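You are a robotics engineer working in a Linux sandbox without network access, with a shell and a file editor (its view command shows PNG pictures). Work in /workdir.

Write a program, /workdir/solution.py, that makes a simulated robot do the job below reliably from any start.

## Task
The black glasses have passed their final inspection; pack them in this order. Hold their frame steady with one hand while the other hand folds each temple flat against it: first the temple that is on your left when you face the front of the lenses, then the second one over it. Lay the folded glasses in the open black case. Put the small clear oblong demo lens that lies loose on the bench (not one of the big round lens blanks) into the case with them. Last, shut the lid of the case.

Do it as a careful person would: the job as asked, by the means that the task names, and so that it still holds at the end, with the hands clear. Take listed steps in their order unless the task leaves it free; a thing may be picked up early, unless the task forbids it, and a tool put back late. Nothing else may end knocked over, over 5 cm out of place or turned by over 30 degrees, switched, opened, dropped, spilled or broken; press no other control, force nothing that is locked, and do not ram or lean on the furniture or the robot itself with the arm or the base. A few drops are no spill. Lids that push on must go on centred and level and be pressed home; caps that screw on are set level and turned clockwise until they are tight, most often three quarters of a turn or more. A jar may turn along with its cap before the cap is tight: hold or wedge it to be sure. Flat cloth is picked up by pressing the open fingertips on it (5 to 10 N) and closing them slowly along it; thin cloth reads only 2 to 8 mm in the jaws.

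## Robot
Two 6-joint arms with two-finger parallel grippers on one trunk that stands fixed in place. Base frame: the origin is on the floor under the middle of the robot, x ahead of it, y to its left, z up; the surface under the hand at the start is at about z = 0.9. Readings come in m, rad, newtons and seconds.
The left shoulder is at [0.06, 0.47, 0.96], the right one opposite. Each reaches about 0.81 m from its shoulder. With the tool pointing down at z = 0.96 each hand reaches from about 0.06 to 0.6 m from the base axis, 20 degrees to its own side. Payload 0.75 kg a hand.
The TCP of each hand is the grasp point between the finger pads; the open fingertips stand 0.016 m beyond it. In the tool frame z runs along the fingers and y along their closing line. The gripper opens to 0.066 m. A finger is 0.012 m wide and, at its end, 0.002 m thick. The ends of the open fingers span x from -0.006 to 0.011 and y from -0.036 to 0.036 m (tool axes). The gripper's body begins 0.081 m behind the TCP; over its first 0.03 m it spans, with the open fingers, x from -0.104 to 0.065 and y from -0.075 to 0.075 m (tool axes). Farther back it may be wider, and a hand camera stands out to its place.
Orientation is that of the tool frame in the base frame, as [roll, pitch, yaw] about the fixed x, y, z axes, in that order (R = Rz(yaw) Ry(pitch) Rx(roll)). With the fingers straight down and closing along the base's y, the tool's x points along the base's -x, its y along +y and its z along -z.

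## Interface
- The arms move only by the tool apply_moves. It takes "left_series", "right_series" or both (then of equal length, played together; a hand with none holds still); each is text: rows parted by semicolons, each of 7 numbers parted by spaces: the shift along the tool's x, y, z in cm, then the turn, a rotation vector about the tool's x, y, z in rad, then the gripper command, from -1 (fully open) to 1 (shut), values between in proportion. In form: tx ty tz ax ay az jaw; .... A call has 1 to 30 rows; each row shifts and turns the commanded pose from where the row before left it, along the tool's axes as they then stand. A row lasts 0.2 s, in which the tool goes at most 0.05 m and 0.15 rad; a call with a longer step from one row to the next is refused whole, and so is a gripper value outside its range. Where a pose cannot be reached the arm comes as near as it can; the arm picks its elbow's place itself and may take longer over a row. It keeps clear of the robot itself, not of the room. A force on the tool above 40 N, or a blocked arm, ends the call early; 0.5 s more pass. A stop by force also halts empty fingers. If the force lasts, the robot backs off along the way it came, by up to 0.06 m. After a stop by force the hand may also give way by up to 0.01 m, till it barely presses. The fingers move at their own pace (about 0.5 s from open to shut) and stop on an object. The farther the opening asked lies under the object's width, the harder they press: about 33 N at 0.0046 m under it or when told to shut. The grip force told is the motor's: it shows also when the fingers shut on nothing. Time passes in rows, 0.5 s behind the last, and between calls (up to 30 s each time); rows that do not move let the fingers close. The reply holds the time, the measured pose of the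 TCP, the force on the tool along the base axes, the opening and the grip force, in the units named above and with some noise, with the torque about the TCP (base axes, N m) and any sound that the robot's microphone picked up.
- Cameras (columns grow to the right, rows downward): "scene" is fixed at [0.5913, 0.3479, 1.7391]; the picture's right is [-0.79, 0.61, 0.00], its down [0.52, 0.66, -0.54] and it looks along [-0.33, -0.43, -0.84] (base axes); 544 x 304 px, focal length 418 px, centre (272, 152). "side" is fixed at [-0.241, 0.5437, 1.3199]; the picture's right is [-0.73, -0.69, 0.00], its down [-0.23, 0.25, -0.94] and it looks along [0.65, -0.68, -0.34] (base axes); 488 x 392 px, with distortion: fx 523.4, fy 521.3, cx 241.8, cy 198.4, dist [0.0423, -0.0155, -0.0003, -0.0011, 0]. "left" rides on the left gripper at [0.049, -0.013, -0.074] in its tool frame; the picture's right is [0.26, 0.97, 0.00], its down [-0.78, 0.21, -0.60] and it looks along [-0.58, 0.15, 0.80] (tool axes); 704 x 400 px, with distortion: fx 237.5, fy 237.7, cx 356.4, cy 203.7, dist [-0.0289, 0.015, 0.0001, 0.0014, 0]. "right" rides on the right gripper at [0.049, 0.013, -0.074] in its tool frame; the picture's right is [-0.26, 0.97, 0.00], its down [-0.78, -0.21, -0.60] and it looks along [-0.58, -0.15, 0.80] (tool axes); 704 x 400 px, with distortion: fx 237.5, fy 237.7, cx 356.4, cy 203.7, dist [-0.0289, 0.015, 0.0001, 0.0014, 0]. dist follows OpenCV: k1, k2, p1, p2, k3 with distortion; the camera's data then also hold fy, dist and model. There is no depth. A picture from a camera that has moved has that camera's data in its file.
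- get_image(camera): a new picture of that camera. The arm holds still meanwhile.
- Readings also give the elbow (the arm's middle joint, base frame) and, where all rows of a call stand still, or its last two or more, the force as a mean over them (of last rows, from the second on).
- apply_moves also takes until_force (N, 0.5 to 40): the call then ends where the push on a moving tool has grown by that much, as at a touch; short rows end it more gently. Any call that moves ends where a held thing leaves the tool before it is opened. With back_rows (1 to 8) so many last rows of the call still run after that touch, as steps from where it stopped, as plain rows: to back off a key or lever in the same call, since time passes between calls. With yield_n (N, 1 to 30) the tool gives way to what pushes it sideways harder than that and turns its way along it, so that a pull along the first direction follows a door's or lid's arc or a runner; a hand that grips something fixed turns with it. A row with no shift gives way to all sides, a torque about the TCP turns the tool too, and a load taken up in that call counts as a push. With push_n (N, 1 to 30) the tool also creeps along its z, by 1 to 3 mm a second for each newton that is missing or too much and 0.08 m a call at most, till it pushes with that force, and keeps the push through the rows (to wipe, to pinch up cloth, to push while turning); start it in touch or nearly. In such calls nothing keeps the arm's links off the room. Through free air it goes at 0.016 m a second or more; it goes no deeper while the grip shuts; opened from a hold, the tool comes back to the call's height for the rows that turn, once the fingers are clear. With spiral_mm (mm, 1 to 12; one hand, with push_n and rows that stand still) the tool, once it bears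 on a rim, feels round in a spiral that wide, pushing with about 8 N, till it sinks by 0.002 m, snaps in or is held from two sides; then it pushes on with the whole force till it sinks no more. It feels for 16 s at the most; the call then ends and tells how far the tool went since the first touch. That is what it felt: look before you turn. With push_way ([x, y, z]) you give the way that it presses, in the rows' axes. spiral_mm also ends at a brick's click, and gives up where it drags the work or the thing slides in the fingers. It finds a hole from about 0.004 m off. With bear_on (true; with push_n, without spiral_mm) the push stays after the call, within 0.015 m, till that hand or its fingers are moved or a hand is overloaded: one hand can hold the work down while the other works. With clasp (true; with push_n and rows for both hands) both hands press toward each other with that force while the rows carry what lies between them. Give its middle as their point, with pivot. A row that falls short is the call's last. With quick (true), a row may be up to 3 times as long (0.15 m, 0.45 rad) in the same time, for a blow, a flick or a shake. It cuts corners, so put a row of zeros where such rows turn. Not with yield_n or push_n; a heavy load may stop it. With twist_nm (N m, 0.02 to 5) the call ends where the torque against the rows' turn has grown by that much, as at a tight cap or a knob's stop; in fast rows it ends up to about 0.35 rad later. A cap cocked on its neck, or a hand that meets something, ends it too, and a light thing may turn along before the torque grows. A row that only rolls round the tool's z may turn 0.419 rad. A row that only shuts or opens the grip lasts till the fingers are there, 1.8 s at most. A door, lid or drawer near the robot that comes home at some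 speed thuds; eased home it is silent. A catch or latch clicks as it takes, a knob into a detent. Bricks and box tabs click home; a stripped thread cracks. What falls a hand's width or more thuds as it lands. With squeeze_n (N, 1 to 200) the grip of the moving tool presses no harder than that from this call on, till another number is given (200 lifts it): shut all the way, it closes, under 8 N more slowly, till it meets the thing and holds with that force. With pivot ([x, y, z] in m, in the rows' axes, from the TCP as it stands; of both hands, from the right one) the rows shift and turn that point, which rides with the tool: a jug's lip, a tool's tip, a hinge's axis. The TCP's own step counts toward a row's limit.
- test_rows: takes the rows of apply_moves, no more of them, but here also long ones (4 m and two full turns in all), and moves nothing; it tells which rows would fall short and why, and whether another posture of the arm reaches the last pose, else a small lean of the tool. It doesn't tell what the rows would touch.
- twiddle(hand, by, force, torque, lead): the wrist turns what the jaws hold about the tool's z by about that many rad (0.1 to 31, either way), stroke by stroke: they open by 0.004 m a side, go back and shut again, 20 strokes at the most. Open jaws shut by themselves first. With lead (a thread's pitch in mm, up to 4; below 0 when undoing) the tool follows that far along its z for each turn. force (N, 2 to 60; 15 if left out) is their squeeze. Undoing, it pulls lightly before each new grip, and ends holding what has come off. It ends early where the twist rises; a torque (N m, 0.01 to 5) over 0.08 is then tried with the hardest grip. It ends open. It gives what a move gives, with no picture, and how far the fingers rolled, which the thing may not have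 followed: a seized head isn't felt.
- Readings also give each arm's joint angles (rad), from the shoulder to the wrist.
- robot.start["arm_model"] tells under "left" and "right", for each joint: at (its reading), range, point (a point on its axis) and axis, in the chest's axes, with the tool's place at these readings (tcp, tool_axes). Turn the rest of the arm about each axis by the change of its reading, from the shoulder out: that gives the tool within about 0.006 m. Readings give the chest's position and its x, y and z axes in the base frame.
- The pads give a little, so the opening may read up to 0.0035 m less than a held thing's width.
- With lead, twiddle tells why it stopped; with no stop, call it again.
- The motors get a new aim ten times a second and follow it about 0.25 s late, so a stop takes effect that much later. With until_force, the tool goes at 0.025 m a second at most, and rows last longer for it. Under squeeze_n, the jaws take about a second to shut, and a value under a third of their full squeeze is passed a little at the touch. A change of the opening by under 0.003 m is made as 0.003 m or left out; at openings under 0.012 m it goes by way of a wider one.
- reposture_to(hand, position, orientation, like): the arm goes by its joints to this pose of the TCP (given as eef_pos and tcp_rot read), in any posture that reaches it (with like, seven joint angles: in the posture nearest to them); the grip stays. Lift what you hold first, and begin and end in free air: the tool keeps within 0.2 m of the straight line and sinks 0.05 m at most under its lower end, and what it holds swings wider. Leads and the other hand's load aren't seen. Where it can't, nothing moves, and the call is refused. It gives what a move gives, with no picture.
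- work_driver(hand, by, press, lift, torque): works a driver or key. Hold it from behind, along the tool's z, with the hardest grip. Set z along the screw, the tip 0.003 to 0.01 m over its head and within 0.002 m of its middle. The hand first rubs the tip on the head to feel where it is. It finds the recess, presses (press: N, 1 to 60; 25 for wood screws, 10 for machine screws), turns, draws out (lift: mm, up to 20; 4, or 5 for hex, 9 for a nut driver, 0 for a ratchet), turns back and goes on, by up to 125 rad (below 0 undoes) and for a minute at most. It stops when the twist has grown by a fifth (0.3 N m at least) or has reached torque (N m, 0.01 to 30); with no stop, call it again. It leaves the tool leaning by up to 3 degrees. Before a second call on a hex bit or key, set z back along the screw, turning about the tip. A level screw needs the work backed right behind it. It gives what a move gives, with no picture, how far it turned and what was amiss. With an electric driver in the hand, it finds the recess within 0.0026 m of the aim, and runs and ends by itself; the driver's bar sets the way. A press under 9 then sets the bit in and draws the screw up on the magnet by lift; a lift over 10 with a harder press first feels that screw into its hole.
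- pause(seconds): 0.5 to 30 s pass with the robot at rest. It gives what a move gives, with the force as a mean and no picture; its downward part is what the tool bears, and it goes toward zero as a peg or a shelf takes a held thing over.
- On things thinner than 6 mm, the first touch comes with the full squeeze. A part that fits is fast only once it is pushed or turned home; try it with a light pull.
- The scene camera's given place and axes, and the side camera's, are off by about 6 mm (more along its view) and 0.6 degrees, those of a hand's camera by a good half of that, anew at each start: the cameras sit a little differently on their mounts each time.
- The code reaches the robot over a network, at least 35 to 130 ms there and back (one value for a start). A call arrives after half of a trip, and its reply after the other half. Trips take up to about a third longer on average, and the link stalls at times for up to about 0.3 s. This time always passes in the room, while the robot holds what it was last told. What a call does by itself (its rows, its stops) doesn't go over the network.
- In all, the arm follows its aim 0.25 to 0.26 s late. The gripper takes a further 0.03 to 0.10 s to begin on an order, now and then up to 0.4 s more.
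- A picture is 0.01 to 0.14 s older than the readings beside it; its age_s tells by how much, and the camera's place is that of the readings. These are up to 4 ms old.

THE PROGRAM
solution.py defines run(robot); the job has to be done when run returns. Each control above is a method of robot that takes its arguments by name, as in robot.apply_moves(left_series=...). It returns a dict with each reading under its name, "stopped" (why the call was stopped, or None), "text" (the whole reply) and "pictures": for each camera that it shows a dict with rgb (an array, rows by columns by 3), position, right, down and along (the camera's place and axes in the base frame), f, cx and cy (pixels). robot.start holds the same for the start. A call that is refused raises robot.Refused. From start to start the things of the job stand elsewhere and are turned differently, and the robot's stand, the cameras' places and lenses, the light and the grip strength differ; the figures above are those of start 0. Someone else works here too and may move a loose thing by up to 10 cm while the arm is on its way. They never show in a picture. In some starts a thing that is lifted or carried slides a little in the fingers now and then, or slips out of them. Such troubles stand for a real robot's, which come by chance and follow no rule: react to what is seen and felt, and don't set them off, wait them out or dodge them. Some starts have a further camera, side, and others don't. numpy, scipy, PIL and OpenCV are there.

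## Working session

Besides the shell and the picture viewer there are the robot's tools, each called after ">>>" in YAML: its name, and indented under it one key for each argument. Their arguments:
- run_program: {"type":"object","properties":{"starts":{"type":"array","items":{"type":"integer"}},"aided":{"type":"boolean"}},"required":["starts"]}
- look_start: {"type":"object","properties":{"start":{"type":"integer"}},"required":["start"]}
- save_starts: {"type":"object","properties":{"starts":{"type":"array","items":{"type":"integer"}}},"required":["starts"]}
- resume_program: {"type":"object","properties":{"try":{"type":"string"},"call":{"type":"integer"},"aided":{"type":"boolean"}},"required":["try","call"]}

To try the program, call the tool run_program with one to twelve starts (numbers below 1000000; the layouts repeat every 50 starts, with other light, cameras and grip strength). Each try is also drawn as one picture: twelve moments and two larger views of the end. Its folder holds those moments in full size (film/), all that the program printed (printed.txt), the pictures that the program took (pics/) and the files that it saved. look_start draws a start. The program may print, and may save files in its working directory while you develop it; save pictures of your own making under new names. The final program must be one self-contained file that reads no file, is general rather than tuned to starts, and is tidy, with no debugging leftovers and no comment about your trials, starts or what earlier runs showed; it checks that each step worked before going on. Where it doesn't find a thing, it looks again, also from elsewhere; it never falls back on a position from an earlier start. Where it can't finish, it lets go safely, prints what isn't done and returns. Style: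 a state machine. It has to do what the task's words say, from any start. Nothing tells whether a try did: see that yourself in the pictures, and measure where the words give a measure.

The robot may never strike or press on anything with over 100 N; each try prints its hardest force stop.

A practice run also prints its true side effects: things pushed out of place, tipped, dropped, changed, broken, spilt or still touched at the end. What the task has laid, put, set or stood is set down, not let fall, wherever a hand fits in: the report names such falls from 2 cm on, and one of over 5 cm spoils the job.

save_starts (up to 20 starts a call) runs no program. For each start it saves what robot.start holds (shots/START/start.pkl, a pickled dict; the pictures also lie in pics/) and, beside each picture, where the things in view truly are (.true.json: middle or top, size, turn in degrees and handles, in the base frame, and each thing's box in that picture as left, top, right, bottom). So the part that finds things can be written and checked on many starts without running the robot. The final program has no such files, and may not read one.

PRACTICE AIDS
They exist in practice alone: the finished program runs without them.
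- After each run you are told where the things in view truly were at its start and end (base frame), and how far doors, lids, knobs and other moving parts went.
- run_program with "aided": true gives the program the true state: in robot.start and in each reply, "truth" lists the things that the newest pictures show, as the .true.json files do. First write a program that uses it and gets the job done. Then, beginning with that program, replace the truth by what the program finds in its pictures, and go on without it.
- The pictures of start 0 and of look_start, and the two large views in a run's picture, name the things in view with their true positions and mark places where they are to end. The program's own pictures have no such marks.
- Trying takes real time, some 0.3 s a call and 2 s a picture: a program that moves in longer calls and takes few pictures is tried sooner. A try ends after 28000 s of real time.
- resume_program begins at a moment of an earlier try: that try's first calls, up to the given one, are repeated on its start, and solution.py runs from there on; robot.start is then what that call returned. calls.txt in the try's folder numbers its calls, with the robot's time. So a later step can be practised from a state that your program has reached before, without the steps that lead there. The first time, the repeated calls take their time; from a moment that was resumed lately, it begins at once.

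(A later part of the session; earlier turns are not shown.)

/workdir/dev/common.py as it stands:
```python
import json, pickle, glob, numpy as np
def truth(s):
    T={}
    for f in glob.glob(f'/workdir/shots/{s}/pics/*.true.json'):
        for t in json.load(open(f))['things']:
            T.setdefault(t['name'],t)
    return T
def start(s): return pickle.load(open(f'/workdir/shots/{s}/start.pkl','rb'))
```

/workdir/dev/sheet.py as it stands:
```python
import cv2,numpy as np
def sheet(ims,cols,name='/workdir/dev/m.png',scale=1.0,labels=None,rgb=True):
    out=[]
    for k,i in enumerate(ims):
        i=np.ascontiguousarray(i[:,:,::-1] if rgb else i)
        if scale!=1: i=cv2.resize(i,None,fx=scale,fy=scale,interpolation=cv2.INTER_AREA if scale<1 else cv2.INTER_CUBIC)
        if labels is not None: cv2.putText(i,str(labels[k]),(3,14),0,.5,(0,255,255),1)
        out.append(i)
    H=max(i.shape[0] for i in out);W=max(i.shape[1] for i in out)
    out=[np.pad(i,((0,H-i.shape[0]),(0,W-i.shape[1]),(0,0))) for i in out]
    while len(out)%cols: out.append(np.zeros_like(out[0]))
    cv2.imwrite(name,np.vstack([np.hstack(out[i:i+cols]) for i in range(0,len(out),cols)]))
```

```bash
cd /workdir/dev; cat parts/p3_camera.py parts/p4_room.py
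```

```text
# ---------------------------------------------------------------- pictures

# Convex parts of a finger, as seen from the hand's camera: x, y beyond its inner tip, z.
FINGER_PARTS = [
    np.array([[-0.003, 0, TIP], [0.008, 0, TIP], [0.008, 0.002, TIP], [-0.003, 0.002, TIP],
              [-0.028, 0.003, -0.04], [0.019, 0.003, -0.04], [0.019, 0.024, -0.04], [-0.028, 0.024, -0.04]]),
    np.array([[x, y, z] for y in (0.003, 0.027) for x, z in
              ((-0.028, -0.04), (0.018, -0.037), (0.026, -0.046), (0.027, -0.056), (0.018, -0.072),
               (-0.036, -0.072))])]


def camera_pose(picture):
    u, _, v = np.linalg.svd(np.column_stack([picture["right"], picture["down"], picture["along"]]))
    return frame(u @ v, picture["position"])


def sample(image, pixels):
    """Values of a float image at fractional pixels; NaN outside it."""
    flat = pixels.reshape(-1, 2).astype(np.float32)
    padded = np.pad(flat, ((0, 256 - len(flat) % 256), (0, 0))).reshape(-1, 256, 2)
    values = cv2.remap(image, padded, None, cv2.INTER_LINEAR, borderValue=np.nan)
    return values.ravel()[:len(flat)].reshape(pixels.shape[:-1])


def fixed(pixels):
    """Pixels in the fixed-point form that OpenCV draws with shift=3."""
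    return np.round(np.clip(pixels, -4000, 4000) * 8).astype(np.int32)


class View:
    """A hand camera's picture, with the pose that it was truly taken from."""

    def __init__(self, picture, arm, other):
        self.rgb = np.ascontiguousarray(picture["rgb"][..., :3])
        self.focal = np.array([picture["f"], picture.get("fy", picture["f"])])
        self.centre = np.array([picture["cx"], picture["cy"]])
        self.bend = np.array(picture.get("dist", np.zeros(5)), float)
        self.arm, self.read, self.width = arm, arm.read, arm.width
        self.other = (other, other.read, other.width)
        self.place()

    def place(self):
        """Set the pose from the arm's calibration, and mark what the two hands hide."""
        self.tool = self.arm.forward(self.read + self.arm.zero)
        self.pose = self.tool @ self.arm.mount
        hidden = np.zeros(self.rgb.shape[:2], np.uint8)
        for part, side in itertools.product(FINGER_PARTS, (-1, 1)):
            corners = carry(self.tool, (part + [0, self.width / 2, 0]) * [1, side, 1])
            cv2.fillConvexPoly(hidden, cv2.convexHull(fixed(self.project(corners))), 1, shift=3)
        other, read, width = self.other
        for *centre, radius in other.balls(read + other.zero, width):
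            if self.depth(centre) > radius:
                size = self.focal[0] * radius * norm(centre - self.pose[:3, 3]) / self.depth(centre) ** 2
                cv2.circle(hidden, fixed(self.project(np.array(centre))).tolist(), int(8 * size), 1, -1, shift=3)
        self.hidden = cv2.dilate(hidden, np.ones((5, 5), np.uint8)) > 0
        self.layers = {}

    def from_frame(self, pose):
        """The same view, with its place told in another frame."""
        twin = copy.copy(self)
        twin.pose = inverse(pose) @ self.pose
        return twin

    def depth(self, points):
        return (points - self.pose[:3, 3]) @ self.pose[:3, 2]

    def project(self, points, pose=None):
        pose = self.pose if pose is None else pose
        seen = (points - pose[:3, 3]) @ pose[:3, :3]
        flat = seen[..., :2] / np.maximum(seen[..., 2:], 1e-3)
        x, y = flat[..., 0], flat[..., 1]
        r = np.minimum(x * x + y * y, 3.5)
        k1, k2, p1, p2, k3 = self.bend
        gain = 1 + r * (k1 + r * (k2 + r * k3))
        tangential = np.clip([2 * p1 * x * y + p2 * (r + 2 * x * x), p1 * (r + 2 * y * y) + 2 * p2 * x * y], -0.1, 0.1)
        return np.stack([x * gain + tangential[0], y * gain + tangential[1]], -1) * self.focal + self.centre

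    def rays(self, pixels):
        """Unit directions of pixels, in the camera's axes."""
        lens = np.array([[self.focal[0], 0, self.centre[0]], [0, self.focal[1], self.centre[1]], [0, 0, 1]])
        flat = cv2.undistortPoints(np.reshape(pixels, (-1, 1, 2)).astype(float), lens, self.bend)[:, 0]
        return unit(np.column_stack([flat, np.ones(len(flat))]))

    def layer(self, cue):
        """The picture filtered by a cue, NaN where the hands hide it."""
        if cue not in self.layers:
            self.layers[cue] = np.where(self.hidden, np.nan, cue(self)).astype(np.float32)
        return self.layers[cue]

    def sees(self, points):
        return np.isfinite(sample(self.layer(green), self.project(points))) & (self.depth(points) > 0.02)


# ---------------------------------------------------------------- self-calibration

# Spread of the joints' zeros, the camera's place and the camera's turn, for one arm.
CALIBRATION_SPREAD = np.r_[rad([0.9, 0.4, 0.4, 2.5, 2.5, 2.5]), [0.004] * 3, rad([0.4] * 3)]


def features(view):
    grey = cv2.cvtColor(view.rgb, cv2.COLOR_RGB2GRAY)
    allowed = 1 - cv2.dilate(view.hidden.astype(np.uint8), np.ones((15, 15), np.uint8))
    sift = cv2.SIFT_create(contrastThreshold=0.012, enable_precise_upscale=True)
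    points, looks = sift.detectAndCompute((255 * (grey / 255) ** 0.7).astype(np.uint8), allowed)
    if len(points) < 2:
        return np.zeros((0, 3)), np.zeros((0, 128))
    return view.rays([point.pt for point in points]), np.sqrt(looks / looks.sum(1, keepdims=True))


def matches(views):
    """Rows of (view, view, ray, ray) for the features that two views share."""
    found = [features(view) for view in views]
    rows = [np.zeros((0, 8))]
    for (i, (rays_i, looks_i)), (j, (rays_j, looks_j)) in itertools.combinations(enumerate(found), 2):
        if len(rays_i) and len(rays_j):
            unlike = np.sqrt(np.maximum(0, 2 - 2 * looks_i @ looks_j.T))
            best, two = unlike.argmin(1), np.sort(unlike, 1)[:, :2]
            keep = (two[:, 0] < 0.8 * two[:, 1]) & (unlike.argmin(0)[best] == np.arange(len(best)))
            rows.append(np.column_stack([np.tile([i, j], (keep.sum(), 1)), rays_i[keep], rays_j[best[keep]]]))
    return np.vstack(rows)


def fingertips(views):
    """Pixels of the two open fingers' outermost corners: the fingers stay dark in all views."""
    view = views[0]
    lightest = np.max([v.rgb[..., 1] for v in views], 0).astype(np.float32)
    lightest = cv2.resize(lightest, None, fx=4, fy=4, interpolation=cv2.INTER_LINEAR)
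    tips = []
    for side in (-1, 1):
        corner = np.array([0.008, side * (view.width / 2 + 0.0003), TIP])
        u, v = np.round(view.project(corner, view.arm.told_mount) * 4).astype(int)
        left, top = u - 240, max(v - 200, 0)
        patch = lightest[top:v + 320, left:u + 240]
        dark = patch < (np.percentile(patch, 5) + np.percentile(patch, 80)) / 2
        _, labels, stats, _ = cv2.connectedComponentsWithStats(dark.astype(np.uint8))
        rows, columns = np.nonzero(labels == 1 + stats[1:, cv2.CC_STAT_AREA].argmax())
        k = np.argmin(rows + 0.7 * side * columns)
        tips.append((corner, (np.array([columns[k] + left, rows[k] + top]) + 0.5) / 4 - 0.5))
    return tips


def calibrate(arms, views):
    """Find the joints' true zeros and the cameras' true mounts; returns how many matches agree."""
    tips = {arm: [view for view in views if view.arm is arm and view.width > WIDEST - 0.003] for arm in arms}
    tips = {arm: (group[0], fingertips(group)) for arm, group in tips.items()}
    shared = matches(views)
    pairs = shared[:, :2].astype(int)

    def split(guess):
        return {arm: (part[:6], arm.told_mount @ frame(turn(part[9:]), part[6:9]))
                for arm, part in zip(arms, guess.reshape(2, 12))}

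    def misfit(guess):
        parts = split(guess)
        poses = np.array([v.arm.forward(v.read + parts[v.arm][0]) @ parts[v.arm][1] for v in views])
        a = np.einsum("nij,nj->ni", poses[pairs[:, 0], :3, :3], shared[:, 2:5])
        b = np.einsum("nij,nj->ni", poses[pairs[:, 1], :3, :3], shared[:, 5:8])
        base = poses[pairs[:, 1], :3, 3] - poses[pairs[:, 0], :3, 3]
        across_a, across_b = np.cross(base, a), np.cross(base, b)
        skew = (across_a * b).sum(1) / np.sqrt((across_a ** 2 + across_b ** 2).sum(1) + 1e-12)
        off = [view.project(corner, parts[arm][1]) - pixel
               for arm, (view, corners) in tips.items() for corner, pixel in corners]
        return np.concatenate([skew * views[0].focal[0], *off])

    guess, spread = np.zeros(24), np.tile(CALIBRATION_SPREAD, 2)
    for scale in (14, 10, 7, 5, 3.5, 2.5, 1.7, 1.2, 0.9, 0.7, 0.6, 0.6, 0.6):
        error = misfit(guess)
        slopes = np.array([(misfit(guess + 1e-5 * axis) - error) / 1e-5 for axis in np.eye(24)])
        weight = 1 / (1.5 * scale * (1 + (error / scale) ** 2)) ** 2
        weight[len(pairs):] = 1 / 0.6 ** 2
        guess -= np.linalg.solve((slopes * weight) @ slopes.T + np.diag(spread ** -2),
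                                 (slopes * weight) @ error + guess / spread ** 2)
    for arm, (zero, mount) in split(guess).items():
        arm.zero, arm.mount = zero, mount
    for view in views:
        view.place()
    return int((np.abs(misfit(guess)[:len(pairs)]) < 1).sum())


def green(view):
    return view.rgb[..., 1]


# ---------------------------------------------------------------- the bench and what stands on it

BENCH = 0.9


def yellowness(view):
    rgb = cv2.GaussianBlur(view.rgb.astype(np.float32), (0, 0), 1.5) + 4
    return np.log(rgb[..., 0] / rgb[..., 2])


def floor_plan(xs, ys, z):
    """A grid of points at one height."""
    return np.stack(np.meshgrid(xs, ys, [z], indexing="ij"), -1)[:, :, 0]


class Room:
    """A height map: space is free where a camera has looked through it at the bare bench."""

    CELL, TALL = 0.01, 0.32
    XS, YS = np.arange(0.05, 0.85, CELL), np.arange(-0.7, 0.7, CELL)

    def __init__(self, views):
        self.plan = floor_plan(self.XS, self.YS, BENCH)
        work = self.plan[(np.abs(self.plan[..., 0] - 0.38) < 0.12) & (np.abs(self.plan[..., 1]) < 0.4)]
        self.shade = {}
        for arm in {view.arm for view in views}:
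            seen = np.hstack([[sample(view.layer(cue), view.project(work)) for cue in (yellowness, green)]
                              for view in views if view.arm is arm])
            seen = seen[:, seen[1] > 0.6 * np.nanpercentile(seen[1], 80)]
            self.shade[arm] = np.percentile(seen[0], 60), np.median(seen[1])
        height = np.full(self.plan.shape[:2], self.TALL)
        for view, z in itertools.product(views, np.arange(0, self.TALL, self.CELL)):
            points = self.plan[height > z] + z * UP
            free = (sample(view.layer(self.bare), view.project(points)) > 0.99) & (view.depth(points) > 0.02)
            height[height > z] = np.where(free, z, height[height > z])
        self.edge = self.XS[np.argmax((height[:, np.abs(self.YS) < 0.25] == 0).mean(1) > 0.5)]
        self.height = ndimage.grey_closing(ndimage.grey_opening(height, 2), 3)
        self.height[self.XS < self.edge + 0.05] = 0
        self.leave_out([])

    def bare(self, view):
        """1 where the picture shows the bench itself."""
        yellow, light = self.shade[view.arm]
        like = (np.abs(yellowness(view) - yellow - 0.01) < 0.075) & (green(view) > 0.4 * light)
        return cv2.erode(like.astype(np.uint8), np.ones((5, 5), np.uint8))

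    def leave_out(self, things):
        """Take things whose shape is known off the map, and work out the distances to the rest."""
        for thing in things:
            off = cKDTree(thing.points()[:, :2]).query(self.plan[..., :2])[0]
            self.height[(off < 0.025) & (self.height < 0.13) | (off < 0.015) & (self.height < self.TALL)] = 0
        solid = self.height[..., None] > np.arange(0.015, 0.45, self.CELL)
        self.distance = ndimage.distance_transform_edt(~solid, self.CELL)

    def clearance(self, balls):
        """How far each ball is from what stands on the bench."""
        cells = (balls[:, :3] - [self.XS[0], self.YS[0], BENCH + 0.015]) / self.CELL
        return ndimage.map_coordinates(self.distance, cells.T, order=1, mode="nearest") - balls[:, 3]

    def bears(self, points):
        """Whether there is empty bench under all these points."""
        i, j = np.round((points[:, :2] - [self.XS[0], self.YS[0]]) / self.CELL).astype(int).T
        return points[:, 0].min() > self.edge + 0.025 and self.height[i, j].max() < 0.015
```

```bash
cd /workdir/dev; cat parts/p5_things.py
```

```text
# ---------------------------------------------------------------- the things, and fitting them to pictures

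class Thing:
    """A known shape with a pose and hinge angles. In the pictures, its cue is lower than around it."""

    def __init__(self, pose, angles=()):
        self.pose, self.angles = pose, np.array(angles, float)
        self.support, self.probes = 0.0, 0

    @property
    def merit(self):
        return (self.support - 0.25) * self.probes

    @property
    def seen(self):
        return self.support > self.CONVINCING and self.probes > 30

    def points(self):
        return carry(self.pose, self.shape())

    def wires(self):
        """The points that show as lines."""
        return self.points()

    @classmethod
    def lines(cls, view):
        """How much each pixel looks like a line of this thing."""
        cue = cv2.GaussianBlur(cls.cue(view).astype(np.float32), (0, 0), 0.7)
        dip = cv2.morphologyEx(cue, cv2.MORPH_BLACKHAT, np.ones((cls.LINE, cls.LINE), np.uint8))
        return np.minimum(dip / cls.CONTRAST, 1)

    def changed(self, by):
        """A copy that is shifted, turned about its middle and bent at its hinges."""
        pose = frame(turn(by[3:6]) @ self.pose[:3, :3], self.pose[:3, 3] + by[:3])
        return type(self)(pose, self.angles + by[6:])

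    def placed(self, pose):
        return type(self)(pose, self.angles)

    def bent(self, angles):
        return type(self)(self.pose, angles)

    def lying(self, axes, level):
        """A copy with these axes that rests on a surface, over the origin."""
        lowest = (self.shape() @ axes[2]).min() - self.SKIN
        return self.placed(frame(axes, [0, 0, level - lowest]))

    def wire_edges(self, view, pixels, strands, girth):
        """Both edges of thin parts: point numbers, outward normals, half widths in pixels."""
        index = np.concatenate(strands)
        along = unit(np.vstack([np.gradient(pixels[strand], axis=0) for strand in strands]))
        normal = along[:, ::-1] * [1, -1]
        across = normal @ view.pose[:3, :2].T @ self.pose[:3, :3]
        half = norm(across * girth, axis=1) * view.focal[0] / np.maximum(view.depth(self.points()[index]), 0.02)
        return np.tile(index, 2), np.vstack([normal, -normal]), np.tile(half, 2)

    def feel(self, view, shifts):
        """For the shape's edges in view: how well the picture shows an edge at each sideways shift."""
        points = self.points()
        pixels = view.project(points)
        index, normal, half = self.edges(view, pixels)
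        seen = view.sees(points[index])
        index, normal, half = index[seen], normal[seen], half[seen, None]

        def profile(offset):
            at = pixels[index, None] + normal[:, None] * (shifts + offset)[..., None]
            return sample(view.layer(self.cue), at)

        inner = np.where(half > 0, np.maximum(half - 1.3, 0), -1.3)
        step = np.maximum(np.nan_to_num(profile(half + 1.3) - profile(inner)), 0)
        crest = (step / (ndimage.maximum_filter1d(step, 9, axis=1) + 1e-6)) ** 4
        return index, normal, np.minimum(step / self.CONTRAST, 1) ** 2 * crest

    def judge(self, views):
        """Count the edges that are in view, and the share of them that the pictures bear out."""
        hits = np.concatenate([self.feel(view, np.arange(-4, 4.1, 0.5))[2][:, 5:-5].max(1) for view in views])
        self.support, self.probes = hits.sum() / (len(hits) + 5), len(hits)
        return self

    def fit(self, views, spread, reach=14):
        """The thing moved, within a spread for each freedom, until its edges lie on those pictured."""
        spread = np.array(spread, float)
        by = np.zeros(len(spread))
        for span in (reach, max(reach / 2, 5), 4):
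            shifts = np.arange(-span, span + 0.1, 0.5)
            now = self.changed(by)
            nudged = np.array([self.changed(by + nudge).points() for nudge in np.diag(spread * 0.01)])
            slopes, edges = [], []
            for view in views:
                index, normal, edge = now.feel(view, shifts)
                moved = view.project(nudged[:, index]) - view.project(now.points()[index])
                slopes.append((moved * normal).sum(2).T / 0.01)
                edges.append(edge)
            slopes, edges = np.vstack(slopes), np.vstack(edges)
            step = np.zeros(len(spread))
            for blur in np.geomspace(span / 2, span / 6, 14):
                pull = edges * np.exp(-0.5 * ((shifts - (slopes @ step)[:, None]) / blur) ** 2)
                total = pull.sum(1) + 1e-9
                weighted = slopes.T * (total / (total + 0.6) / (1.5 + 0.5 * blur ** 2))
                step = np.linalg.solve(weighted @ slopes + np.eye(len(spread)),
                                       weighted @ (pull @ shifts / total) - by / spread)
            by = by + step * spread
        return self.changed(by).judge(views)


def mirrored(points):
    return points * [-1, 1, 1]


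class Glasses(Thing):
    """x runs along the front, y toward the temples' ends, z away from the brow line."""

    NAME, CONTRAST, LINE, CONVINCING, SKIN = "glasses", 40, 17, 0.45, 0.002
    RESTING = [0.006, 0.006, 0.003, 0.02, 0.02, 0.08, 0.08, 0.08]
    RIM = curve([[9.7, -10.6], [12.2, 1.4], [15.8, 12.4], [25.4, 17.0], [39.4, 16.7], [55.5, 15.5],
                 [62.7, 6.9], [65.4, -5.8], [64.0, -14.2], [49.6, -16.5], [35.2, -15.9], [18.5, -15.6]], 32, True)
    RIM = np.column_stack([RIM[:, 0], 1.642 * RIM[:, 0] ** 2 + 0.0135 * RIM[:, 1] - 0.0066, RIM[:, 1]])
    BRIDGE = np.array([[x, -0.0065, -0.0122] for x in (-0.004, 0, 0.004)])
    TEMPLE = curve([[70.0, 5.9, -12.4], [71.4, 30.4, -12.9], [72.4, 54.5, -13.5], [72.3, 81.1, -14.2],
                    [70.0, 103.5, -13.8], [68.0, 115.3, -9.9], [65.3, 130.1, -2.4], [62.7, 143.1, 5.2]], 24)
    HINGE = np.array([0.067, 0.0055, -0.013])
    STRANDS = np.split(np.arange(115), [32, 64, 67, 91])
    GIRTH = np.array([[2.45, 2.4, 2.45]] * 64 + [[5.5, 2.4, 5.5]] * 3
                     + 2 * [[2.4, 2.4, height] for height in (5.2, 4.0, 3.5) for _ in range(8)]) / 1000

    @staticmethod
    def cue(view):
        return 2.0 * view.rgb[..., 1] - view.rgb[..., 0]

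    def shape(self):
        first, second = (carry(about(rz(angle), self.HINGE), self.TEMPLE) for angle in self.angles)
        return np.vstack([mirrored(self.RIM), self.RIM, self.BRIDGE, mirrored(first), second])

    def edges(self, view, pixels):
        return self.wire_edges(view, pixels, self.STRANDS, self.GIRTH)


class Lens(Thing):
    """The demo lens; only its pale edge shows. x runs along it."""

    NAME, CONTRAST, LINE, CONVINCING, SKIN = "demo lens", 22, 7, 0.38, 0.0025
    RESTING = [0.005, 0.005, 0.002, 0.015, 0.015, 0.15]
    HALF = [[25.3, 0, 0], [24.3, 9.1, 0], [13.6, 15.3, 0], [0, 15.7, 0], [-13.6, 15.3, 0], [-24.3, 9.1, 0]]
    EDGE = curve(HALF + [[-x, -y, z] for x, y, z in HALF], 40, True)

    @staticmethod
    def cue(view):
        return view.rgb[..., 0] - 2.0 * view.rgb[..., 2]

    def shape(self):
        return self.EDGE

    def edges(self, view, pixels):
        return self.wire_edges(view, pixels, [np.arange(len(self.EDGE))], 0.0007)


class Case(Thing):
    """Two shells. x runs along them, y toward the hinge; the origin is halfway up the lower one."""

    NAME, CONTRAST, LINE, CONVINCING, SKIN = "case", 30, 17, 0.38, 0.0
    RESTING = [0.006, 0.006, 0.003, 0.015, 0.015, 0.08, 0.04]
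    HALF = [[24.4, -34.5], [45.7, -35.7], [64.4, -32.4], [79.5, -23.5], [85, -11.1], [85.5, 1], [83.7, 12.9],
            [75, 24], [59.4, 30.9], [40.4, 33.8]]
    RIM = curve([[0, -32.6]] + HALF + [[0, 34.6]] + [[-x, y] for x, y in HALF[::-1]], 56, True)
    HINGE = np.array([0, 0.038, 0.015])
    FLOOR, OPEN = -0.012, rad(138)
    # Rings of each shell: height from the rim, and the share of the rim's length and width.
    BASE = [(0, 1, 1), (-0.008, 1.01, 1.02), (-0.016, 1, 0.98), (-0.024, 0.95, 0.9), (-0.03, 0.85, 0.6)]
    LID = [(0, 1, 1.01), (0.007, 1, 1.01), (0.014, 0.96, 0.94), (0.02, 0.82, 0.66), (0.024, 0.5, 0.3)]
    cue = staticmethod(green)

    def shell(self, rings):
        return np.vstack([np.column_stack([self.RIM * [x, y], np.full(len(self.RIM), self.HINGE[2] + z)])
                          for z, x, y in rings])

    def shape(self):
        return np.vstack([self.shell(self.BASE), carry(about(rx(-self.angles[0]), self.HINGE), self.shell(self.LID))])

    def wires(self):
        return self.points().reshape(2, -1, 3)[:, :len(self.RIM)].reshape(-1, 3)

    def edges(self, view, pixels):
        """The outline of the two shells, and the inner edge of each rim that the camera looks into."""
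        points = self.points()
        shells = np.split(np.arange(len(points)), 2)
        rims = [shell[:len(self.RIM)] for shell in shells]
        shells = [shell[view.depth(points[shell]) > 0.02] for shell in shells]
        found = [(np.zeros(0, int), np.zeros((0, 2)), np.zeros(0))]
        if min(map(len, shells)) < 60:
            return found[0]
        hulls = [shell[cv2.convexHull(pixels[shell].astype(np.float32), returnPoints=False)[:, 0]] for shell in shells]
        for own, other, rim, shell in zip(hulls, hulls[::-1], rims, shells):
            def outward(loop):
                normal = unit(np.roll(pixels[loop], -1, 0) - np.roll(pixels[loop], 1, 0))[:, ::-1] * [1, -1]
                return normal * np.sign((normal * (pixels[loop] - pixels[loop].mean(0))).sum())

            def free(loop):
                cover = pixels[other].astype(np.float32)
                return np.array([cv2.pointPolygonTest(cover, tuple(p), True) < -2 for p in pixels[loop]])

            found.append((own[free(own)], outward(own)[free(own)], np.zeros(free(own).sum())))
            middle = points[rim].mean(0)
            if unit(middle - points[shell].mean(0)) @ unit(view.pose[:3, 3] - middle) > 0.35:
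                half = 0.0012 * view.focal[0] / np.maximum(view.depth(points[rim]), 0.02)
                found.append((rim[free(rim)], -outward(rim)[free(rim)], half[free(rim)]))
        return [np.concatenate(column) for column in zip(*found)]


def best(things):
    return max(things, key=lambda thing: thing.merit)


def search(shapes, views, middle, reach, count=5):
    """The best fit of these shapes, which stand over the origin, within reach of a place."""
    cell, rung = 0.003, 0.004
    xs, ys = (np.arange(at - far, at + far, cell) for at, far in zip(middle, np.broadcast_to(reach, 2)))
    rim = int(0.17 / cell)
    slices, peaks = {}, []

    def evidence(height):
        if height not in slices:
            plan = floor_plan(xs[0] + cell * np.arange(-rim, len(xs) + rim),
                              ys[0] + cell * np.arange(-rim, len(ys) + rim), height * rung)
            seen = np.array([np.where(view.depth(plan) > 0.02,
                                      sample(view.layer(shapes[0].lines), view.project(plan)), np.nan)
                             for view in views])
            mean = (np.nansum(seen, 0) / (np.isfinite(seen).sum(0) + 1)).astype(np.float32)
            slices[height] = cv2.GaussianBlur(mean, (0, 0), 0.7) - cv2.GaussianBlur(mean, (0, 0), 3)
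        return slices[height]

    yaws = np.arange(72) * np.pi / 36
    for shape in shapes:
        score = np.zeros((len(yaws), len(xs), len(ys)), np.float32)
        for layer, yaw in zip(score, yaws):
            cells = np.round(shape.wires() @ rz(yaw).T / [cell, cell, rung]).astype(int) + [rim, rim, 0]
            for i, j, height in cells:
                layer += evidence(height)[i:i + len(xs), j:j + len(ys)]
        tops = np.argwhere(score == ndimage.maximum_filter(score, 7, mode=("wrap", "nearest", "nearest")))
        for k, i, j in tops[np.argsort(-score[tuple(tops.T)])[:count]]:
            peaks.append(shape.placed(frame(rz(yaws[k]), [xs[i], ys[j], 0]) @ shape.pose))
    return best(thing.fit(views, thing.RESTING, 8) for thing in peaks)
```

```bash
cd /workdir/dev; cat parts/p6_planner.py
```

```text
# ---------------------------------------------------------------- where the hands go

AMPLE = 0.012  # slack beyond which one way is as good as another
LEFT_TEMPLE, RIGHT_TEMPLE = 0, 1
FOLDED = rad([89, 85])  # the second temple comes to rest on the first
Grip = collections.namedtuple("Grip", "pose opening squeeze press width")


def at_tips(axes, point):
    """The tool's pose that has these axes and puts the fingertips at a point."""
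    return frame(axes, point - axes @ TIPS)


def frame_grips(any_way=False):
    """Pinches on one lens of the glasses; unless any way will do, the camera has the temples in view."""
    for lean, side, flip in itertools.product(rad([0, 12, -12, 24, -24]), (-1, 1), (-1, 1)):
        if any_way or flip == side:
            axes = rz(side * rad(5)) @ ry(lean) @ rz(np.pi * (flip < 0)) @ DOWN
            tips = [side * 0.035, -0.0012, 0.012] + 0.01 * axes[:, 2]
            yield Grip(at_tips(axes, tips), 0.034, 200, 0.0, 0.007)


def lens_grips(any_way=False):
    """Grips on the lens's edge, with the fingertips on the bench; along it, unless any way will do."""
    for lean, quarter in itertools.product(rad([0, 10, -10, 20, -20, 30, -30]), range(4)):
        pose = at_tips(rz(quarter * np.pi / 2) @ ry(lean) @ DOWN, [0, 0, 0.005 * abs(lean) - 0.0022])
        if quarter % 2:
            yield Grip(pose, WIDEST, 14, 0.0035, 0.051)
        elif any_way:
            yield Grip(pose, 0.052, 14, 0.0035, 0.031)


def temple_push(temple, angle, slant):
    """In the glasses' frame: shut fingertips against the outer side of a temple at this angle."""
    side = 1 if temple == RIGHT_TEMPLE else -1
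    tips = Glasses.HINGE * [side, 1, 1] + rz(side * angle) @ [side * 0.008, 0.085, 0]
    return at_tips(rz(-side * slant[0]) @ rx(-slant[1]) @ rz(np.pi / 2) @ DOWN, tips)


def lid_frame(case, angle):
    return case.pose @ about(rx(-angle), Case.HINGE)


def lid_push(case, angle, axes):
    """Shut fingertips behind the lid's free edge at this angle; they rise a little less than it."""
    radius = np.interp(angle, rad([60, 90, 115]), [0.064, 0.065, 0.069])
    return case.pose @ at_tips(axes, Case.HINGE + rx(-angle - rad(24)) @ [0, -radius, 0])


class Space:
    """What an arm has to keep clear of. Fingers and load may touch the bench and the work, if there is any."""

    def __init__(self, arm, room, width, other, things, work=(), load=None):
        self.arm, self.room, self.width, self.other, self.at_work = arm, room, width, other, len(work) > 0
        far = [np.full((1, 3), 9.0)]
        self.aside = cKDTree(np.vstack(far + [thing.points() for thing in things]))
        self.all = cKDTree(np.vstack([self.aside.data] + [thing.points() for thing in work]))
        self.load = np.zeros((0, 3)) if load is None else load.points()[::3]

    def slack(self, joints):
        """By how much the arm at these joint angles could be off without harm."""
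        reach = 0.15 * leeway(joints)
        if reach < 0:
            return reach
        balls = self.arm.balls(joints, self.width)
        load = np.column_stack([carry(self.arm.forward(joints), self.load), np.full(len(self.load), 0.003)])
        ends, rest = np.vstack([load, balls[:FINGERS]]), balls[FINGERS:]
        wary = rest if self.at_work else np.vstack([ends, rest])
        return min(reach,
                   (wary[:, 2] - wary[:, 3]).min() - BENCH,
                   self.room.clearance(wary).min() - 0.012,
                   self.room.clearance(ends).min() + 0.02,
                   gap(wary, self.other) - 0.015,
                   gap(ends, self.other[FINGERS:]) - 0.01,
                   (self.all.query(rest[:, :3])[0] - rest[:, 3]).min() - 0.004,
                   (self.aside.query(ends[:, :3])[0] - ends[:, 3]).min())

    def least(self, path, bound=-0.01):
        """The least slack along a path of joint angles; it gives up once that is under a bound."""
        least = AMPLE
        for joints in path:
            least = min(least, self.slack(joints))
            if least <= bound:
                break
        return least

    def along(self, poses, bound=-0.01):
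        """The least slack on straight lines through poses."""
        way = poses[:1] + [pose for a, b in zip(poses, poses[1:]) for pose in straight(a, b, 0.04, 0.3)]
        path = [self.arm.solve(pose) for pose in way]
        reach = 0.15 * min(map(leeway, path))
        return reach if reach <= bound else self.least(path, bound)

    def detours(self, start, goal):
        """Places to go by: none at first, then higher and higher ones, then any."""
        yield []
        for rise in (0.025, 0.05, 0.08, 0.12):
            over = [self.arm.solve(self.arm.in_reach(shifted(self.arm.forward(end), rise * UP)))
                    for end in (start, goal)]
            yield from (over[:1], over[1:], over)
        chance = np.random.default_rng(0)
        for scale in np.linspace(0.1, 0.6, 150):
            aside = scale * chance.normal([0, -0.7, 0.3, 0, 0, 0], [0.7, 0.5, 0.7, 0.7, 0.7, 1])
            yield [start + (goal - start) * t + aside for t in np.sort(chance.uniform(size=2))]

    def route(self, goal):
        """A clear path of joint angles from where the arm is."""
        start = self.arm.joints
        enough = min(AMPLE, self.slack(start), self.slack(goal)) - 0.002

        def options():
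            for vias in self.detours(start, goal):
                yield [joints for a, b in zip([start] + vias, vias + [goal]) for joints in self.arm.swing(a, b)]

        return choose(options(), self.least, f"way for the {self.arm.side} arm", enough, min(enough, 0) - 0.006)


def rate(options, slack, enough=AMPLE, least=0.0):
    """The first option with enough slack, or else the one with the most over the least; and its slack."""
    found = None, -1.0
    for option in options:
        value = slack(option, least)
        if value >= enough:
            return option, AMPLE
        if value > least:
            found, least = (option, value), value
    return found


def choose(options, slack, what, enough=AMPLE, least=0.0):
    found = rate(options, slack, enough, least)[0]
    if found is None:
        raise Setback(f"there is no clear {what}")
    return found


class Planner:
    """Knows where the things are, and works out grips and poses that keep clear of everything else."""

    def __init__(self, body, room):
        self.body, self.room = body, room
        self.things = {}  # by kind: what lies on the bench or in the case
        self.held = {}    # by arm: what it holds, in the tool's frame

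    def space(self, arm, width, work=(), load=None, without=(), other=None):
        """The arm's space, with some things taken as work and some kinds left out."""
        partner = self.body.other(arm)
        things = list(self.things.values())
        if other is None:
            other = partner.balls(partner.joints, partner.width)
            if partner in self.held:
                things.append(self.in_hand(partner))
        left_out = {type(thing) for thing in [*work, load]} | set(without)
        return Space(arm, self.room, width, other, [thing for thing in things if type(thing) not in left_out],
                     work, load)

    def in_hand(self, arm):
        return self.held[arm].placed(arm.pose @ self.held[arm].pose)

    def home(self, arm):
        return arm.solve(frame(DOWN, [0.24, np.sign(arm.shoulder[1]) * 0.36, BENCH + 0.19]))

    def aside(self, arm):
        """The other arm's balls as it waits for this one to do its work."""
        partner = self.body.other(arm)
        return partner.balls(self.home(partner), WIDEST)

    @staticmethod
    def way_in(arm, pose, drop=None):
        """Two stops before a pose, and the pose. The last stretch is a drop, or else along the fingers."""
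        low = arm.in_reach(backed(pose, 0.03) if drop is None else shifted(pose, drop * UP))
        return [arm.in_reach(backed(low, 0.05)), low, pose]

    def viewpoints(self, arm, target, count):
        """Joint angles from which the hand's camera has a place in clear view, from different sides."""
        space = self.space(arm, WIDEST, load=self.held.get(arm))
        options = []
        for bearing, tilt, roll, distance in itertools.product(
                rad(np.arange(0, 360, 45)), rad([12, 35]), rad(np.arange(0, 360, 45)), (0.21, 0.27)):
            axes = rz(bearing) @ ry(tilt) @ rz(roll) @ DOWN
            camera = target - distance * axes @ unit(np.array([-0.2, 0, 1]))
            pose = frame(axes, camera - axes @ arm.mount[:3, 3])
            joints = arm.solve(pose)
            if pose[2, 3] > BENCH + 0.11 and leeway(joints) > 0.1 and camera[2] - target[2] > 0.7 * distance:
                options.append((joints, camera))
        last, cameras = arm.joints, []
        for _ in range(count):
            options.sort(key=lambda option: np.abs(option[0] - last).sum())
            for joints, camera in options:
                if all(norm(camera - used) > 0.07 for used in cameras) and space.slack(joints) > AMPLE:
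                    last = joints
                    cameras.append(camera)
                    yield joints
                    break

    # ---- taking things up and passing them on

    def grip_slack(self, arm, thing, grip, bound):
        way = self.way_in(arm, thing.pose @ grip.pose)
        if min(leeway(arm.solve(pose)) for pose in way) < 0:
            return -1.0
        return self.space(arm, grip.opening, [thing], other=self.aside(arm)).along(way, bound)

    def packing_grips(self, kind):
        """The grips with which the left hand could do the rest of the work on a thing, and their slack."""
        thing, rated = self.things[kind], []
        for grip in (frame_grips if kind is Glasses else lens_grips)():
            load = thing.placed(inverse(grip.pose))
            slack = self.stowage(load)[1]
            if kind is Glasses and slack > 0:
                slack = min(slack, self.station(load)[1])
            if slack > 0:
                rated.append((grip, slack))
        return rated

    def direct_grip(self, thing, grips, least=0.0):
        """The best of these rated grips for the left hand on a thing, and its slack."""
        return rate(grips, lambda rated, bound: rated[1] if rated[1] <= bound else min(
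            rated[1], self.grip_slack(self.body.left, thing, rated[0], bound)), AMPLE * 2 / 3, least)

    def spots(self, thing):
        """Free places for a thing between the arms."""
        others = cKDTree(np.vstack([other.points()[:, :2] for other in self.things.values()
                                    if type(other) is not type(thing)]))
        shape = thing.lying(np.eye(3), BENCH)
        for x, y, yaw in itertools.product(self.room.edge + np.arange(0.04, 0.24, 0.02),
                                           np.arange(-0.18, 0.11, 0.02), rad(np.arange(0, 360, 20))):
            spot = shape.placed(frame(rz(yaw), [x, y, 0]) @ shape.pose)
            points = spot.points()[::2]
            if self.room.bears(points) and others.query(points[:, :2])[0].min() > 0.025:
                yield spot

    def relay(self, thing, grips):
        """An arm and a grip that take a thing to a spot where one of these rated grips fits: all three."""
        def bother(spot):
            stretch = max(norm(spot.pose[:3, 3] - arm.shoulder) for arm in self.body.arms)
            inside = min(spot.points()[:, 0].min() - self.room.edge, 0.05)
            return stretch - inside + 0.01 * apart(spot.pose, thing.pose)[1]

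        takes = [(arm, grip, self.grip_slack(arm, thing, grip, 0.0)) for arm in self.body.arms[::-1]
                 for grip in (frame_grips if type(thing) is Glasses else lens_grips)(any_way=True)]
        takes = [take for take in takes if take[2] > 0]
        most = max([take[2] for take in takes], default=0.0)
        plan, least = None, 0.0
        for spot in sorted(self.spots(thing), key=bother):
            then = self.direct_grip(spot, grips, least)[1]
            if then > least:
                take, slack = rate(takes, lambda take, bound: take[2] if take[2] <= bound else min(
                    take[2], then, self.grip_slack(take[0], spot, take[1], bound)), min(then, most), least)
                if slack > least:
                    plan, least = (*take[:2], spot), slack
                if least >= min(most, max(rated[1] for rated in grips)) - 0.002:
                    break
        if plan is None:
            raise Setback(f"neither hand can bring the {thing.NAME} within the left hand's reach")
        return plan

    # ---- folding

    def slant(self, glasses, temple, holder, least=0.0):
        """How the right hand is best slanted to fold a temple, and its slack."""
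        done = glasses.bent(FOLDED * [1, temple == RIGHT_TEMPLE])
        space = self.space(self.body.right, 0.0, [done], other=self.body.left.balls(holder, 0.007))

        def slack(slant, bound):
            poses = [glasses.pose @ temple_push(temple, angle, slant) for angle in rad([-15, 15, 45, 70, 95])]
            return space.along([backed(poses[0], 0.05), *poses, shifted(poses[-1], 0.04 * glasses.pose[:3, 1])], bound)

        return rate(itertools.product(rad([22, 32, 12]), rad([82, 70])), slack, AMPLE / 3, least)

    def station(self, load):
        """Where the left hand best holds the glasses up for the right one, and the slack."""
        holder = self.body.left
        space = self.space(holder, 0.007, load=load, other=self.aside(holder))

        def slack(pose, bound):
            joints = holder.solve(pose @ inverse(load.pose))
            least = space.least([joints])
            for temple in (LEFT_TEMPLE, RIGHT_TEMPLE):
                if least > bound:
                    least = min(least, self.slant(load.placed(pose), temple, joints, bound)[1])
            return least

        poses = (frame(rz(yaw) @ rx(rad(38)), [self.room.edge + x, y, BENCH + z]) for z, x, y, yaw in
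                 itertools.product((0.05, 0.07, 0.1), (0.09, 0.06), (0.02, -0.02, 0.06), rad([155, 140, 170, 125])))
        return rate(poses, slack, AMPLE * 2 / 3)

    # ---- packing

    def berths(self, load):
        """Where a thing may lie in the case, in the case's frame, and the drop that leads there."""
        if type(load) is Glasses:
            for tilt, side in itertools.product(rad([0, 8, -8, 15, -15]), (1, -1)):
                stood = load.bent(FOLDED).lying(rz(np.pi * (side < 0)) @ rx(tilt), Case.FLOOR)
                yield shifted(stood.pose, [0, -0.011 * side, 0]), 0.04
            return
        under = carry(inverse(self.things[Case].pose), self.things[Glasses].points())
        under = under[np.abs(under[:, 0]) < 0.04]
        tops = {y: under[np.abs(under[:, 1] - y) < 0.02, 2].max(initial=Case.FLOOR)
                for y in (0.0, 0.006, -0.006, 0.012, -0.012)}
        y = min(tops, key=lambda y: round(tops[y] / 0.01))
        for tilt, side in itertools.product(rad([0, 10, -10, 20, -20]), (1, -1)):
            yield frame(rz(np.pi * (side < 0)) @ rx(tilt), [0, y, tops[y] + 0.011]), 0.035

    def stowage(self, load):
        """The best berth for what the left hand holds, with its drop, and the slack."""
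        arm, case = self.body.left, self.things[Case]
        glasses = type(load) is Glasses
        space = self.space(arm, 0.02 if glasses else WIDEST, [case] if glasses else [case, self.things[Glasses]],
                           load.bent(FOLDED) if glasses else load, other=self.aside(arm))
        return rate(self.berths(load), lambda berth, bound: space.along(
            self.way_in(arm, case.pose @ berth[0] @ inverse(load.pose), berth[1]), bound), AMPLE * 2 / 3)

    # ---- the lid

    def lid_grip(self):
        """A pinch on an end wall of the lid, in the lid's frame, and the angle that it can be turned to."""
        arm, case = self.body.left, self.things[Case]
        space = self.space(arm, 0.03, [case], without=(Glasses, Lens))
        grips = [at_tips(rx(Case.OPEN + lean) @ rz(roll) @ DOWN, [end * 0.083, 0.002, 0.026])
                 for lean in rad([10, 0, 20, 30, 40, -10]) for end in (1, -1) for roll in rad([90, -90])]
        for angle in rad([95, 101, 106, 111, 116]):
            def slack(grip, bound):
                poses = [lid_frame(case, a) @ grip for a in np.linspace(case.angles[0], angle, 4)]
                return space.along(self.way_in(arm, poses[0]) + poses[1:] + [backed(poses[-1], 0.035)], bound)

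            grip = rate(grips, slack, least=0.004 if angle < rad(110) else 0.0)[0]
            if grip is not None:
                return grip, angle
        raise Setback("there is no clear grip on the lid")

    def lid_sweep(self, case, axes):
        """The poses that push the lid over: down behind it, and then along its arc."""
        poses = [lid_push(case, angle, axes) for angle in np.linspace(case.angles[0], rad(22), 10)]
        behind = shifted(poses[0], case.pose[:3, :3] @ rx(-case.angles[0]) @ [0, 0, 0.016])
        return self.way_in(self.body.left, behind, 0.04) + poses

    def lid_axes(self):
        """The tool's axes, in the case's frame, for pushing the lid over."""
        case = self.things[Case]
        space = self.space(self.body.left, 0.0, [case], without=(Glasses, Lens))
        options = (rx(lean) @ ry(cant) @ rz(roll) @ DOWN for lean, cant, roll in itertools.product(
            rad([0, -12, 10, 20, 30]), rad([0, 20, -20, 35, -35]), rad([0, 180, 90, 270])))
        return choose(options, lambda axes, bound: space.along(self.lid_sweep(case, axes), bound), "push on the lid")
```

```bash
cd /workdir/dev; cat spy.py probe_common.py lib.py; cat probe6.py
```

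```text
# ======== dev harness
import pickle as _pk, traceback as _tb, time as _time
np.set_printoptions(precision=4,suppress=True,linewidth=200)
class Spy:
    def __init__(s,robot):
        s._r=robot;s.start=robot.start;s.Refused=robot.Refused;s.n=0;s.truth={};s.log=[];s.t=0;s._see(robot.start)
    def _see(s,r):
        for t in r.get('truth',[]): s.truth[t['name']]=t
        s.t=r.get('time_s',s.t);s.last=r
    def __getattr__(s,name):
        f=getattr(s._r,name)
        def call(**k):
            r=f(**k);s.n+=1;s._see(r)
            s.log.append((s.n,name,k,{a:b for a,b in r.items() if a not in('pictures','truth')},{n:t for n,t in s.truth.items() if n in('glasses','left temple','right temple','demo lens','glasses case','black case lid')}))
            return r
        return call
SPY=None;VIEWS=[]
_vi=View.__init__
def _vinit(s,picture,arm,other):
    _vi(s,picture,arm,other)
    if SPY: s.n=SPY.n;VIEWS.append(dict(n=SPY.n,side=arm.side,read=arm.read,width=arm.width,oread=other.read,owidth=other.width,pic={k:v for k,v in picture.items() if k!='rgb'},truth=SPY.log[-1][4] if SPY.log else {}))
View.__init__=_vinit
def harness(main,robot):
    global SPY
    SPY=Spy(robot);t=_time.time();EXTRA.clear()
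    try: main(SPY)
    finally:
        st={k:v for k,v in robot.start.items() if k!='pictures'};st['pictures']={c:{k:v for k,v in p.items() if k!='rgb'} for c,p in robot.start['pictures'].items()}
        _pk.dump(dict(start=st,views=VIEWS,log=SPY.log,extra=EXTRA),open('log.pkl','wb'))
        print('real %.0f s, cpu %.0f s'%(_time.time()-t,_time.process_time()))
EXTRA={}
SURVEY = [(0.26, 0.09, 1.10, 40, -20, -20, WIDEST), (0.27, 0.07, 1.08, 70, 0, -40, 0.0),
          (0.25, 0.30, 1.07, 40, -10, -40, WIDEST), (0.36, 0.25, 1.14, 50, -20, -40, WIDEST),
          (0.25, 0.30, 1.07, 0, -20, -10, 0.0), (0.32, 0.20, 1.05, -30, 10, 10, WIDEST),
          (0.37, 0.12, 1.10, -50, -10, -10, WIDEST), (0.28, 0.25, 1.09, -110, -10, 30, 0.0)]
MIRROR=np.diag([1.,-1,1,1])
def survey(b):
    views=[]
    for x,y,z,yaw,pitch,roll,w in SURVEY:
        P=frame(rx(rad(roll))@ry(rad(pitch))@rz(rad(yaw))@DOWN,[x,y,z]);paths={}
        for arm,p in ((b.left,P),(b.right,MIRROR@P@MIRROR)):
            arm.opening=w;paths[arm]=arm.swing(arm.joints,arm.solve(p),.04,.13)
        b.follow(paths,rest=2)
        views+=[b.look(a) for a in b.arms]
    print(calibrate(b.arms,views))
    return views
def objT(t): return frame(rz(rad(t['yaw'])),t['centre'])
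def pinch(side,flip,lean=0,depth=.002):
    ax=rz(side*rad(7))@ry(lean)@rz(0 if flip>0 else np.pi)@DOWN
    return frame(ax,np.array([side*.035,-.0046,depth])-ax@[TIP_MIDDLE,0,TIP])
def pusher(s,ang,alpha,gam,rho,r=.085):
    piv=np.array([s*.067,.0055,-.013]);p=piv+rz(s*ang)@np.array([s*.008,r,0])
    ax=rz(-s*gam)@rx(-alpha)@rz(rho)@DOWN
    return frame(ax,p-ax@[TIP_MIDDLE,0,TIP])
def go(b,arm,P): b.follow({arm:arm.swing(arm.joints,arm.solve(P),.04,.13)})
def report(robot,tag,cam='side'):
    robot.get_image(camera=cam);T=robot.truth;r=[l for l in robot.log if l[1]=='apply_moves'][-1][3]
    print(tag,'call',robot.n,'G',T['glasses']['centre'],T['glasses']['yaw'],T['glasses']['tilt'],'temples',T['left temple']['now'],T['right temple']['now'],'lid',T['black case lid']['now'],'case',T['glasses case']['centre'],T['glasses case']['tilt'],'lens',T['demo lens']['centre'],T['demo lens']['tilt'],'w',r['left_gripper_width'],r['right_gripper_width'],r['left_grasp_force'])
def save_state(b,robot,**k):
    _pk.dump(dict(arms=[dict(a.__dict__) for a in b.arms],truth=robot.truth,k=k),open('state_%d.pkl'%robot.n,'wb'))
def load_state(robot,run,n):
    S=_pk.load(open('/workdir/runs/%s/state_%d.pkl'%(run,n),'rb'));b=Body.__new__(Body);b.robot=robot
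    b.left,b.right=Arm.__new__(Arm),Arm.__new__(Arm);b.arms=(b.left,b.right)
    for a,d in zip(b.arms,S['arms']): a.__dict__.update(d)
    robot.truth.update(S['truth']);robot.n=n
    return b,S['k']
def rows_test(robot,arm,poses):
    aim=arm.aim;out=';'.join(arm.row(q) for q in [arm.solve(p)-arm.zero for p in poses]);arm.aim=aim
    return robot.test_rows(**{arm.side+'_series':out})['text']
import glob,pickle,os,sys
_src=''.join(open(f).read() for f in sorted(glob.glob('/workdir/dev/parts/p*.py')))
exec(compile(_src,'parts','exec'),globals())
from common import truth,start
from sheet import sheet
np.set_printoptions(precision=4,suppress=True,linewidth=200)
deg=np.degrees
def objT(t): return frame(rz(rad(t['yaw'])),t['centre'])
class Fake:
    def __init__(s,st): s.start=st
def load(run,cal=True):
    L=pickle.load(open(f'/workdir/runs/{run}/log.pkl','rb'));b=Body(Fake(L['start']));V=[]
    F={h:iter([f for f in sorted(glob.glob(f'/workdir/runs/{run}/pics/*_{h}.png'),key=lambda f:int(os.path.basename(f).split('_')[0])) if '/000_' not in f]) for h in('left','right')}
    for v in L['views']:
        a=b.left if v['side']=='left' else b.right;o=b.other(a)
        a.read,a.width,o.read,o.width=v['read'],v['width'],v['oread'],v['owidth']
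        im=cv2.imread(next(F[v['side']]))[...,::-1]
        w=View(dict(v['pic'],rgb=im),a,o);w.n=v['n'];w.truth=v['truth'];V.append(w)
    if cal:
        calibrate(b.arms,V[:16])
        for v in V:v.place()
    return L,b,V
def old_views(s):
    V,x=pickle.load(open(f'/workdir/dev/V{s}.pkl','rb'));st=start(s);out=[]
    for v in V:
        h=v['h'] if isinstance(v['h'],str) else ('left','right')[v['h']]
        p=st['pictures'][h];w=View.__new__(View);w.rgb=np.ascontiguousarray(v['rgb']);w.focal=np.array([p['f'],p['fy']]);w.centre=np.array([p['cx'],p['cy']]);w.bend=np.array(p['dist'],float)
        w.pose=v['M'];w.hidden=v['mask']>0;w.layers={};w.arm=h;out.append(w)
    return out
def overlay(thing,v,scale=2,pad=25,color=True):
    P=thing.points();px=v.project(P);idx,n,half=thing.edges(v,px);ok=v.sees(P[idx]);im=cv2.resize(v.rgb,None,fx=scale,fy=scale,interpolation=cv2.INTER_CUBIC)
    if ok.sum()<3: return None
    hit=thing.feel(v,np.arange(-4,4.1,.5))[2][:,5:-5].max(1);q=(px[idx]+n*half[:,None])[ok]
    for p,h in zip(q,hit): cv2.circle(im,fixed((p+.5)*scale-.5).tolist(),10,(0,255,0) if h>.5 else (0,120,255),-1,shift=3)
    lo=np.maximum(q.min(0)-pad,0)*scale;hi=(q.max(0)+pad)*scale
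    return im[int(lo[1]):int(hi[1]),int(lo[0]):int(hi[0])]
def gallery(ims,cols=4,size=(400,280),labels=None,name='/workdir/dev/m.png'):
    out=[]
    for i in ims:
        if i is None or i.size==0: i=np.zeros((10,10,3),np.uint8)
        f=min(size[0]/i.shape[1],size[1]/i.shape[0]);i=cv2.resize(i,None,fx=f,fy=f,interpolation=cv2.INTER_AREA if f<1 else cv2.INTER_LINEAR)[:size[1],:size[0]]
        out.append(np.pad(i,((0,size[1]-i.shape[0]),(0,size[0]-i.shape[1]),(0,0))))
    sheet(out,cols,name=name,labels=labels)
def show(t,T=None):
    T=np.eye(4) if T is None else T
    return '%s rot %s ang %s sup %.2f n %d'%(((t.pose[:3,3]-T[:3,3])*1e3).round(1),deg(turn_of(t.pose[:3,:3]@T[:3,:3].T)).round(1),deg(t.angles).round(1),t.support,t.probes)
def runviews(run,cal):
    """views of a resumed run, calibrated by another run"""
    _,b,_=load(cal);Lg=pickle.load(open(f'/workdir/runs/{run}/log.pkl','rb'));V=[]
    F={h:iter([f for f in sorted(glob.glob(f'/workdir/runs/{run}/pics/*_{h}.png'),key=lambda f:int(os.path.basename(f).split('_')[0])) if '/000_' not in f][-sum(v['side']==h for v in Lg['views']):]) for h in('left','right')}
    for v in Lg['views']:
        a=b.left if v['side']=='left' else b.right;o=b.other(a)
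        a.read,a.width,o.read,o.width=v['read'],v['width'],v['oread'],v['owidth']
        w=View(dict(v['pic'],rgb=cv2.imread(next(F[v['side']]))[...,::-1]),a,o);w.n=v['n'];w.truth=v['truth'];V.append(w)
    return Lg,b,V
def main(robot):
    b=Body(robot);L,R=b.arms;V=survey(b);save_state(b,robot)
    C0=objT(robot.truth['glasses case'])
    case=Case(C0,[rad(138)]).fit(V,Case.RESTING)
    def state(tag):
        robot.get_image(camera='scene');robot.get_image(camera='left');T=robot.truth;C=objT(T['glasses case'])
        print(tag,'lid',T['black case lid']['now'],(inverse(C0)@C)[:3,3].round(3)*1e3,T['glasses case']['yaw'],'tilt',T['glasses case']['tilt'],'w',L.width)
    def refit():
        nonlocal case
        case=case.fit([b.look(L)],Case.RESTING);print('   fit',(inverse(C0)@case.pose)[:3,3].round(4)*1e3,np.degrees(case.angles).round(1),round(case.support,2))
    def lid(a): return case.pose@about(rx(-rad(a)),Case.HINGE)
    def tool(ax,p): return frame(ax,np.array(p)-ax@[TIP_MIDDLE,0,TIP])
    opts={'end':[tool(rx(rad(138+l))@rz(rad(y))@DOWN,[s*.083,.038-.033,.015+.012]) for s in(-1,1) for y in(90,-90) for l in(0,10,20,30)],
          'top':[tool(ry(rad(sd))@rx(rad(180))@rz(rad(y))@DOWN,[0,.038-.070,.015+.013]) for y in(0,180) for sd in(0,)]}
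    for name,O in opts.items():
        sc=[min(leeway(L.solve(p)) for p in(lid(138)@H,lid(110)@H,lid(138)@H@frame(origin=[0,0,-.04]))) for H in O];print(name,np.round(sc,2))
        if max(sc)<0: continue
        H=O[int(np.argmax(np.minimum(sc,.15)))];back=lambda d:H@frame(origin=[0,0,-d])
        L.opening=.03;go(b,L,shifted(lid(138)@back(.04),[0,0,0]) if leeway(L.solve(lid(138)@back(.08)))<0 else lid(138)@back(.08));refit()
        b.glide(L,[lid(138)@back(.03)],within=.002);refit();b.glide(L,[lid(138)@H],step=.008,within=.002);state(name+' in')
        b.jaws(L,0,squeeze=15);b.jaws(L,0);state('pinched')
        for a in(124,110): b.glide(L,[lid(a+7)@H,lid(a)@H],step=.006,free=False);state('to %d'%a)
        b.jaws(L,.02,squeeze=200);state('open');b.jaws(L,0,squeeze=15);b.jaws(L,0)
        b.glide(L,[lid(a)@H for a in(117,124,131,137)],step=.006,free=False);b.jaws(L,.02,squeeze=200);b.glide(L,[lid(137)@back(.04)],step=.01);state('out')
def run(robot): harness(main,robot)
```

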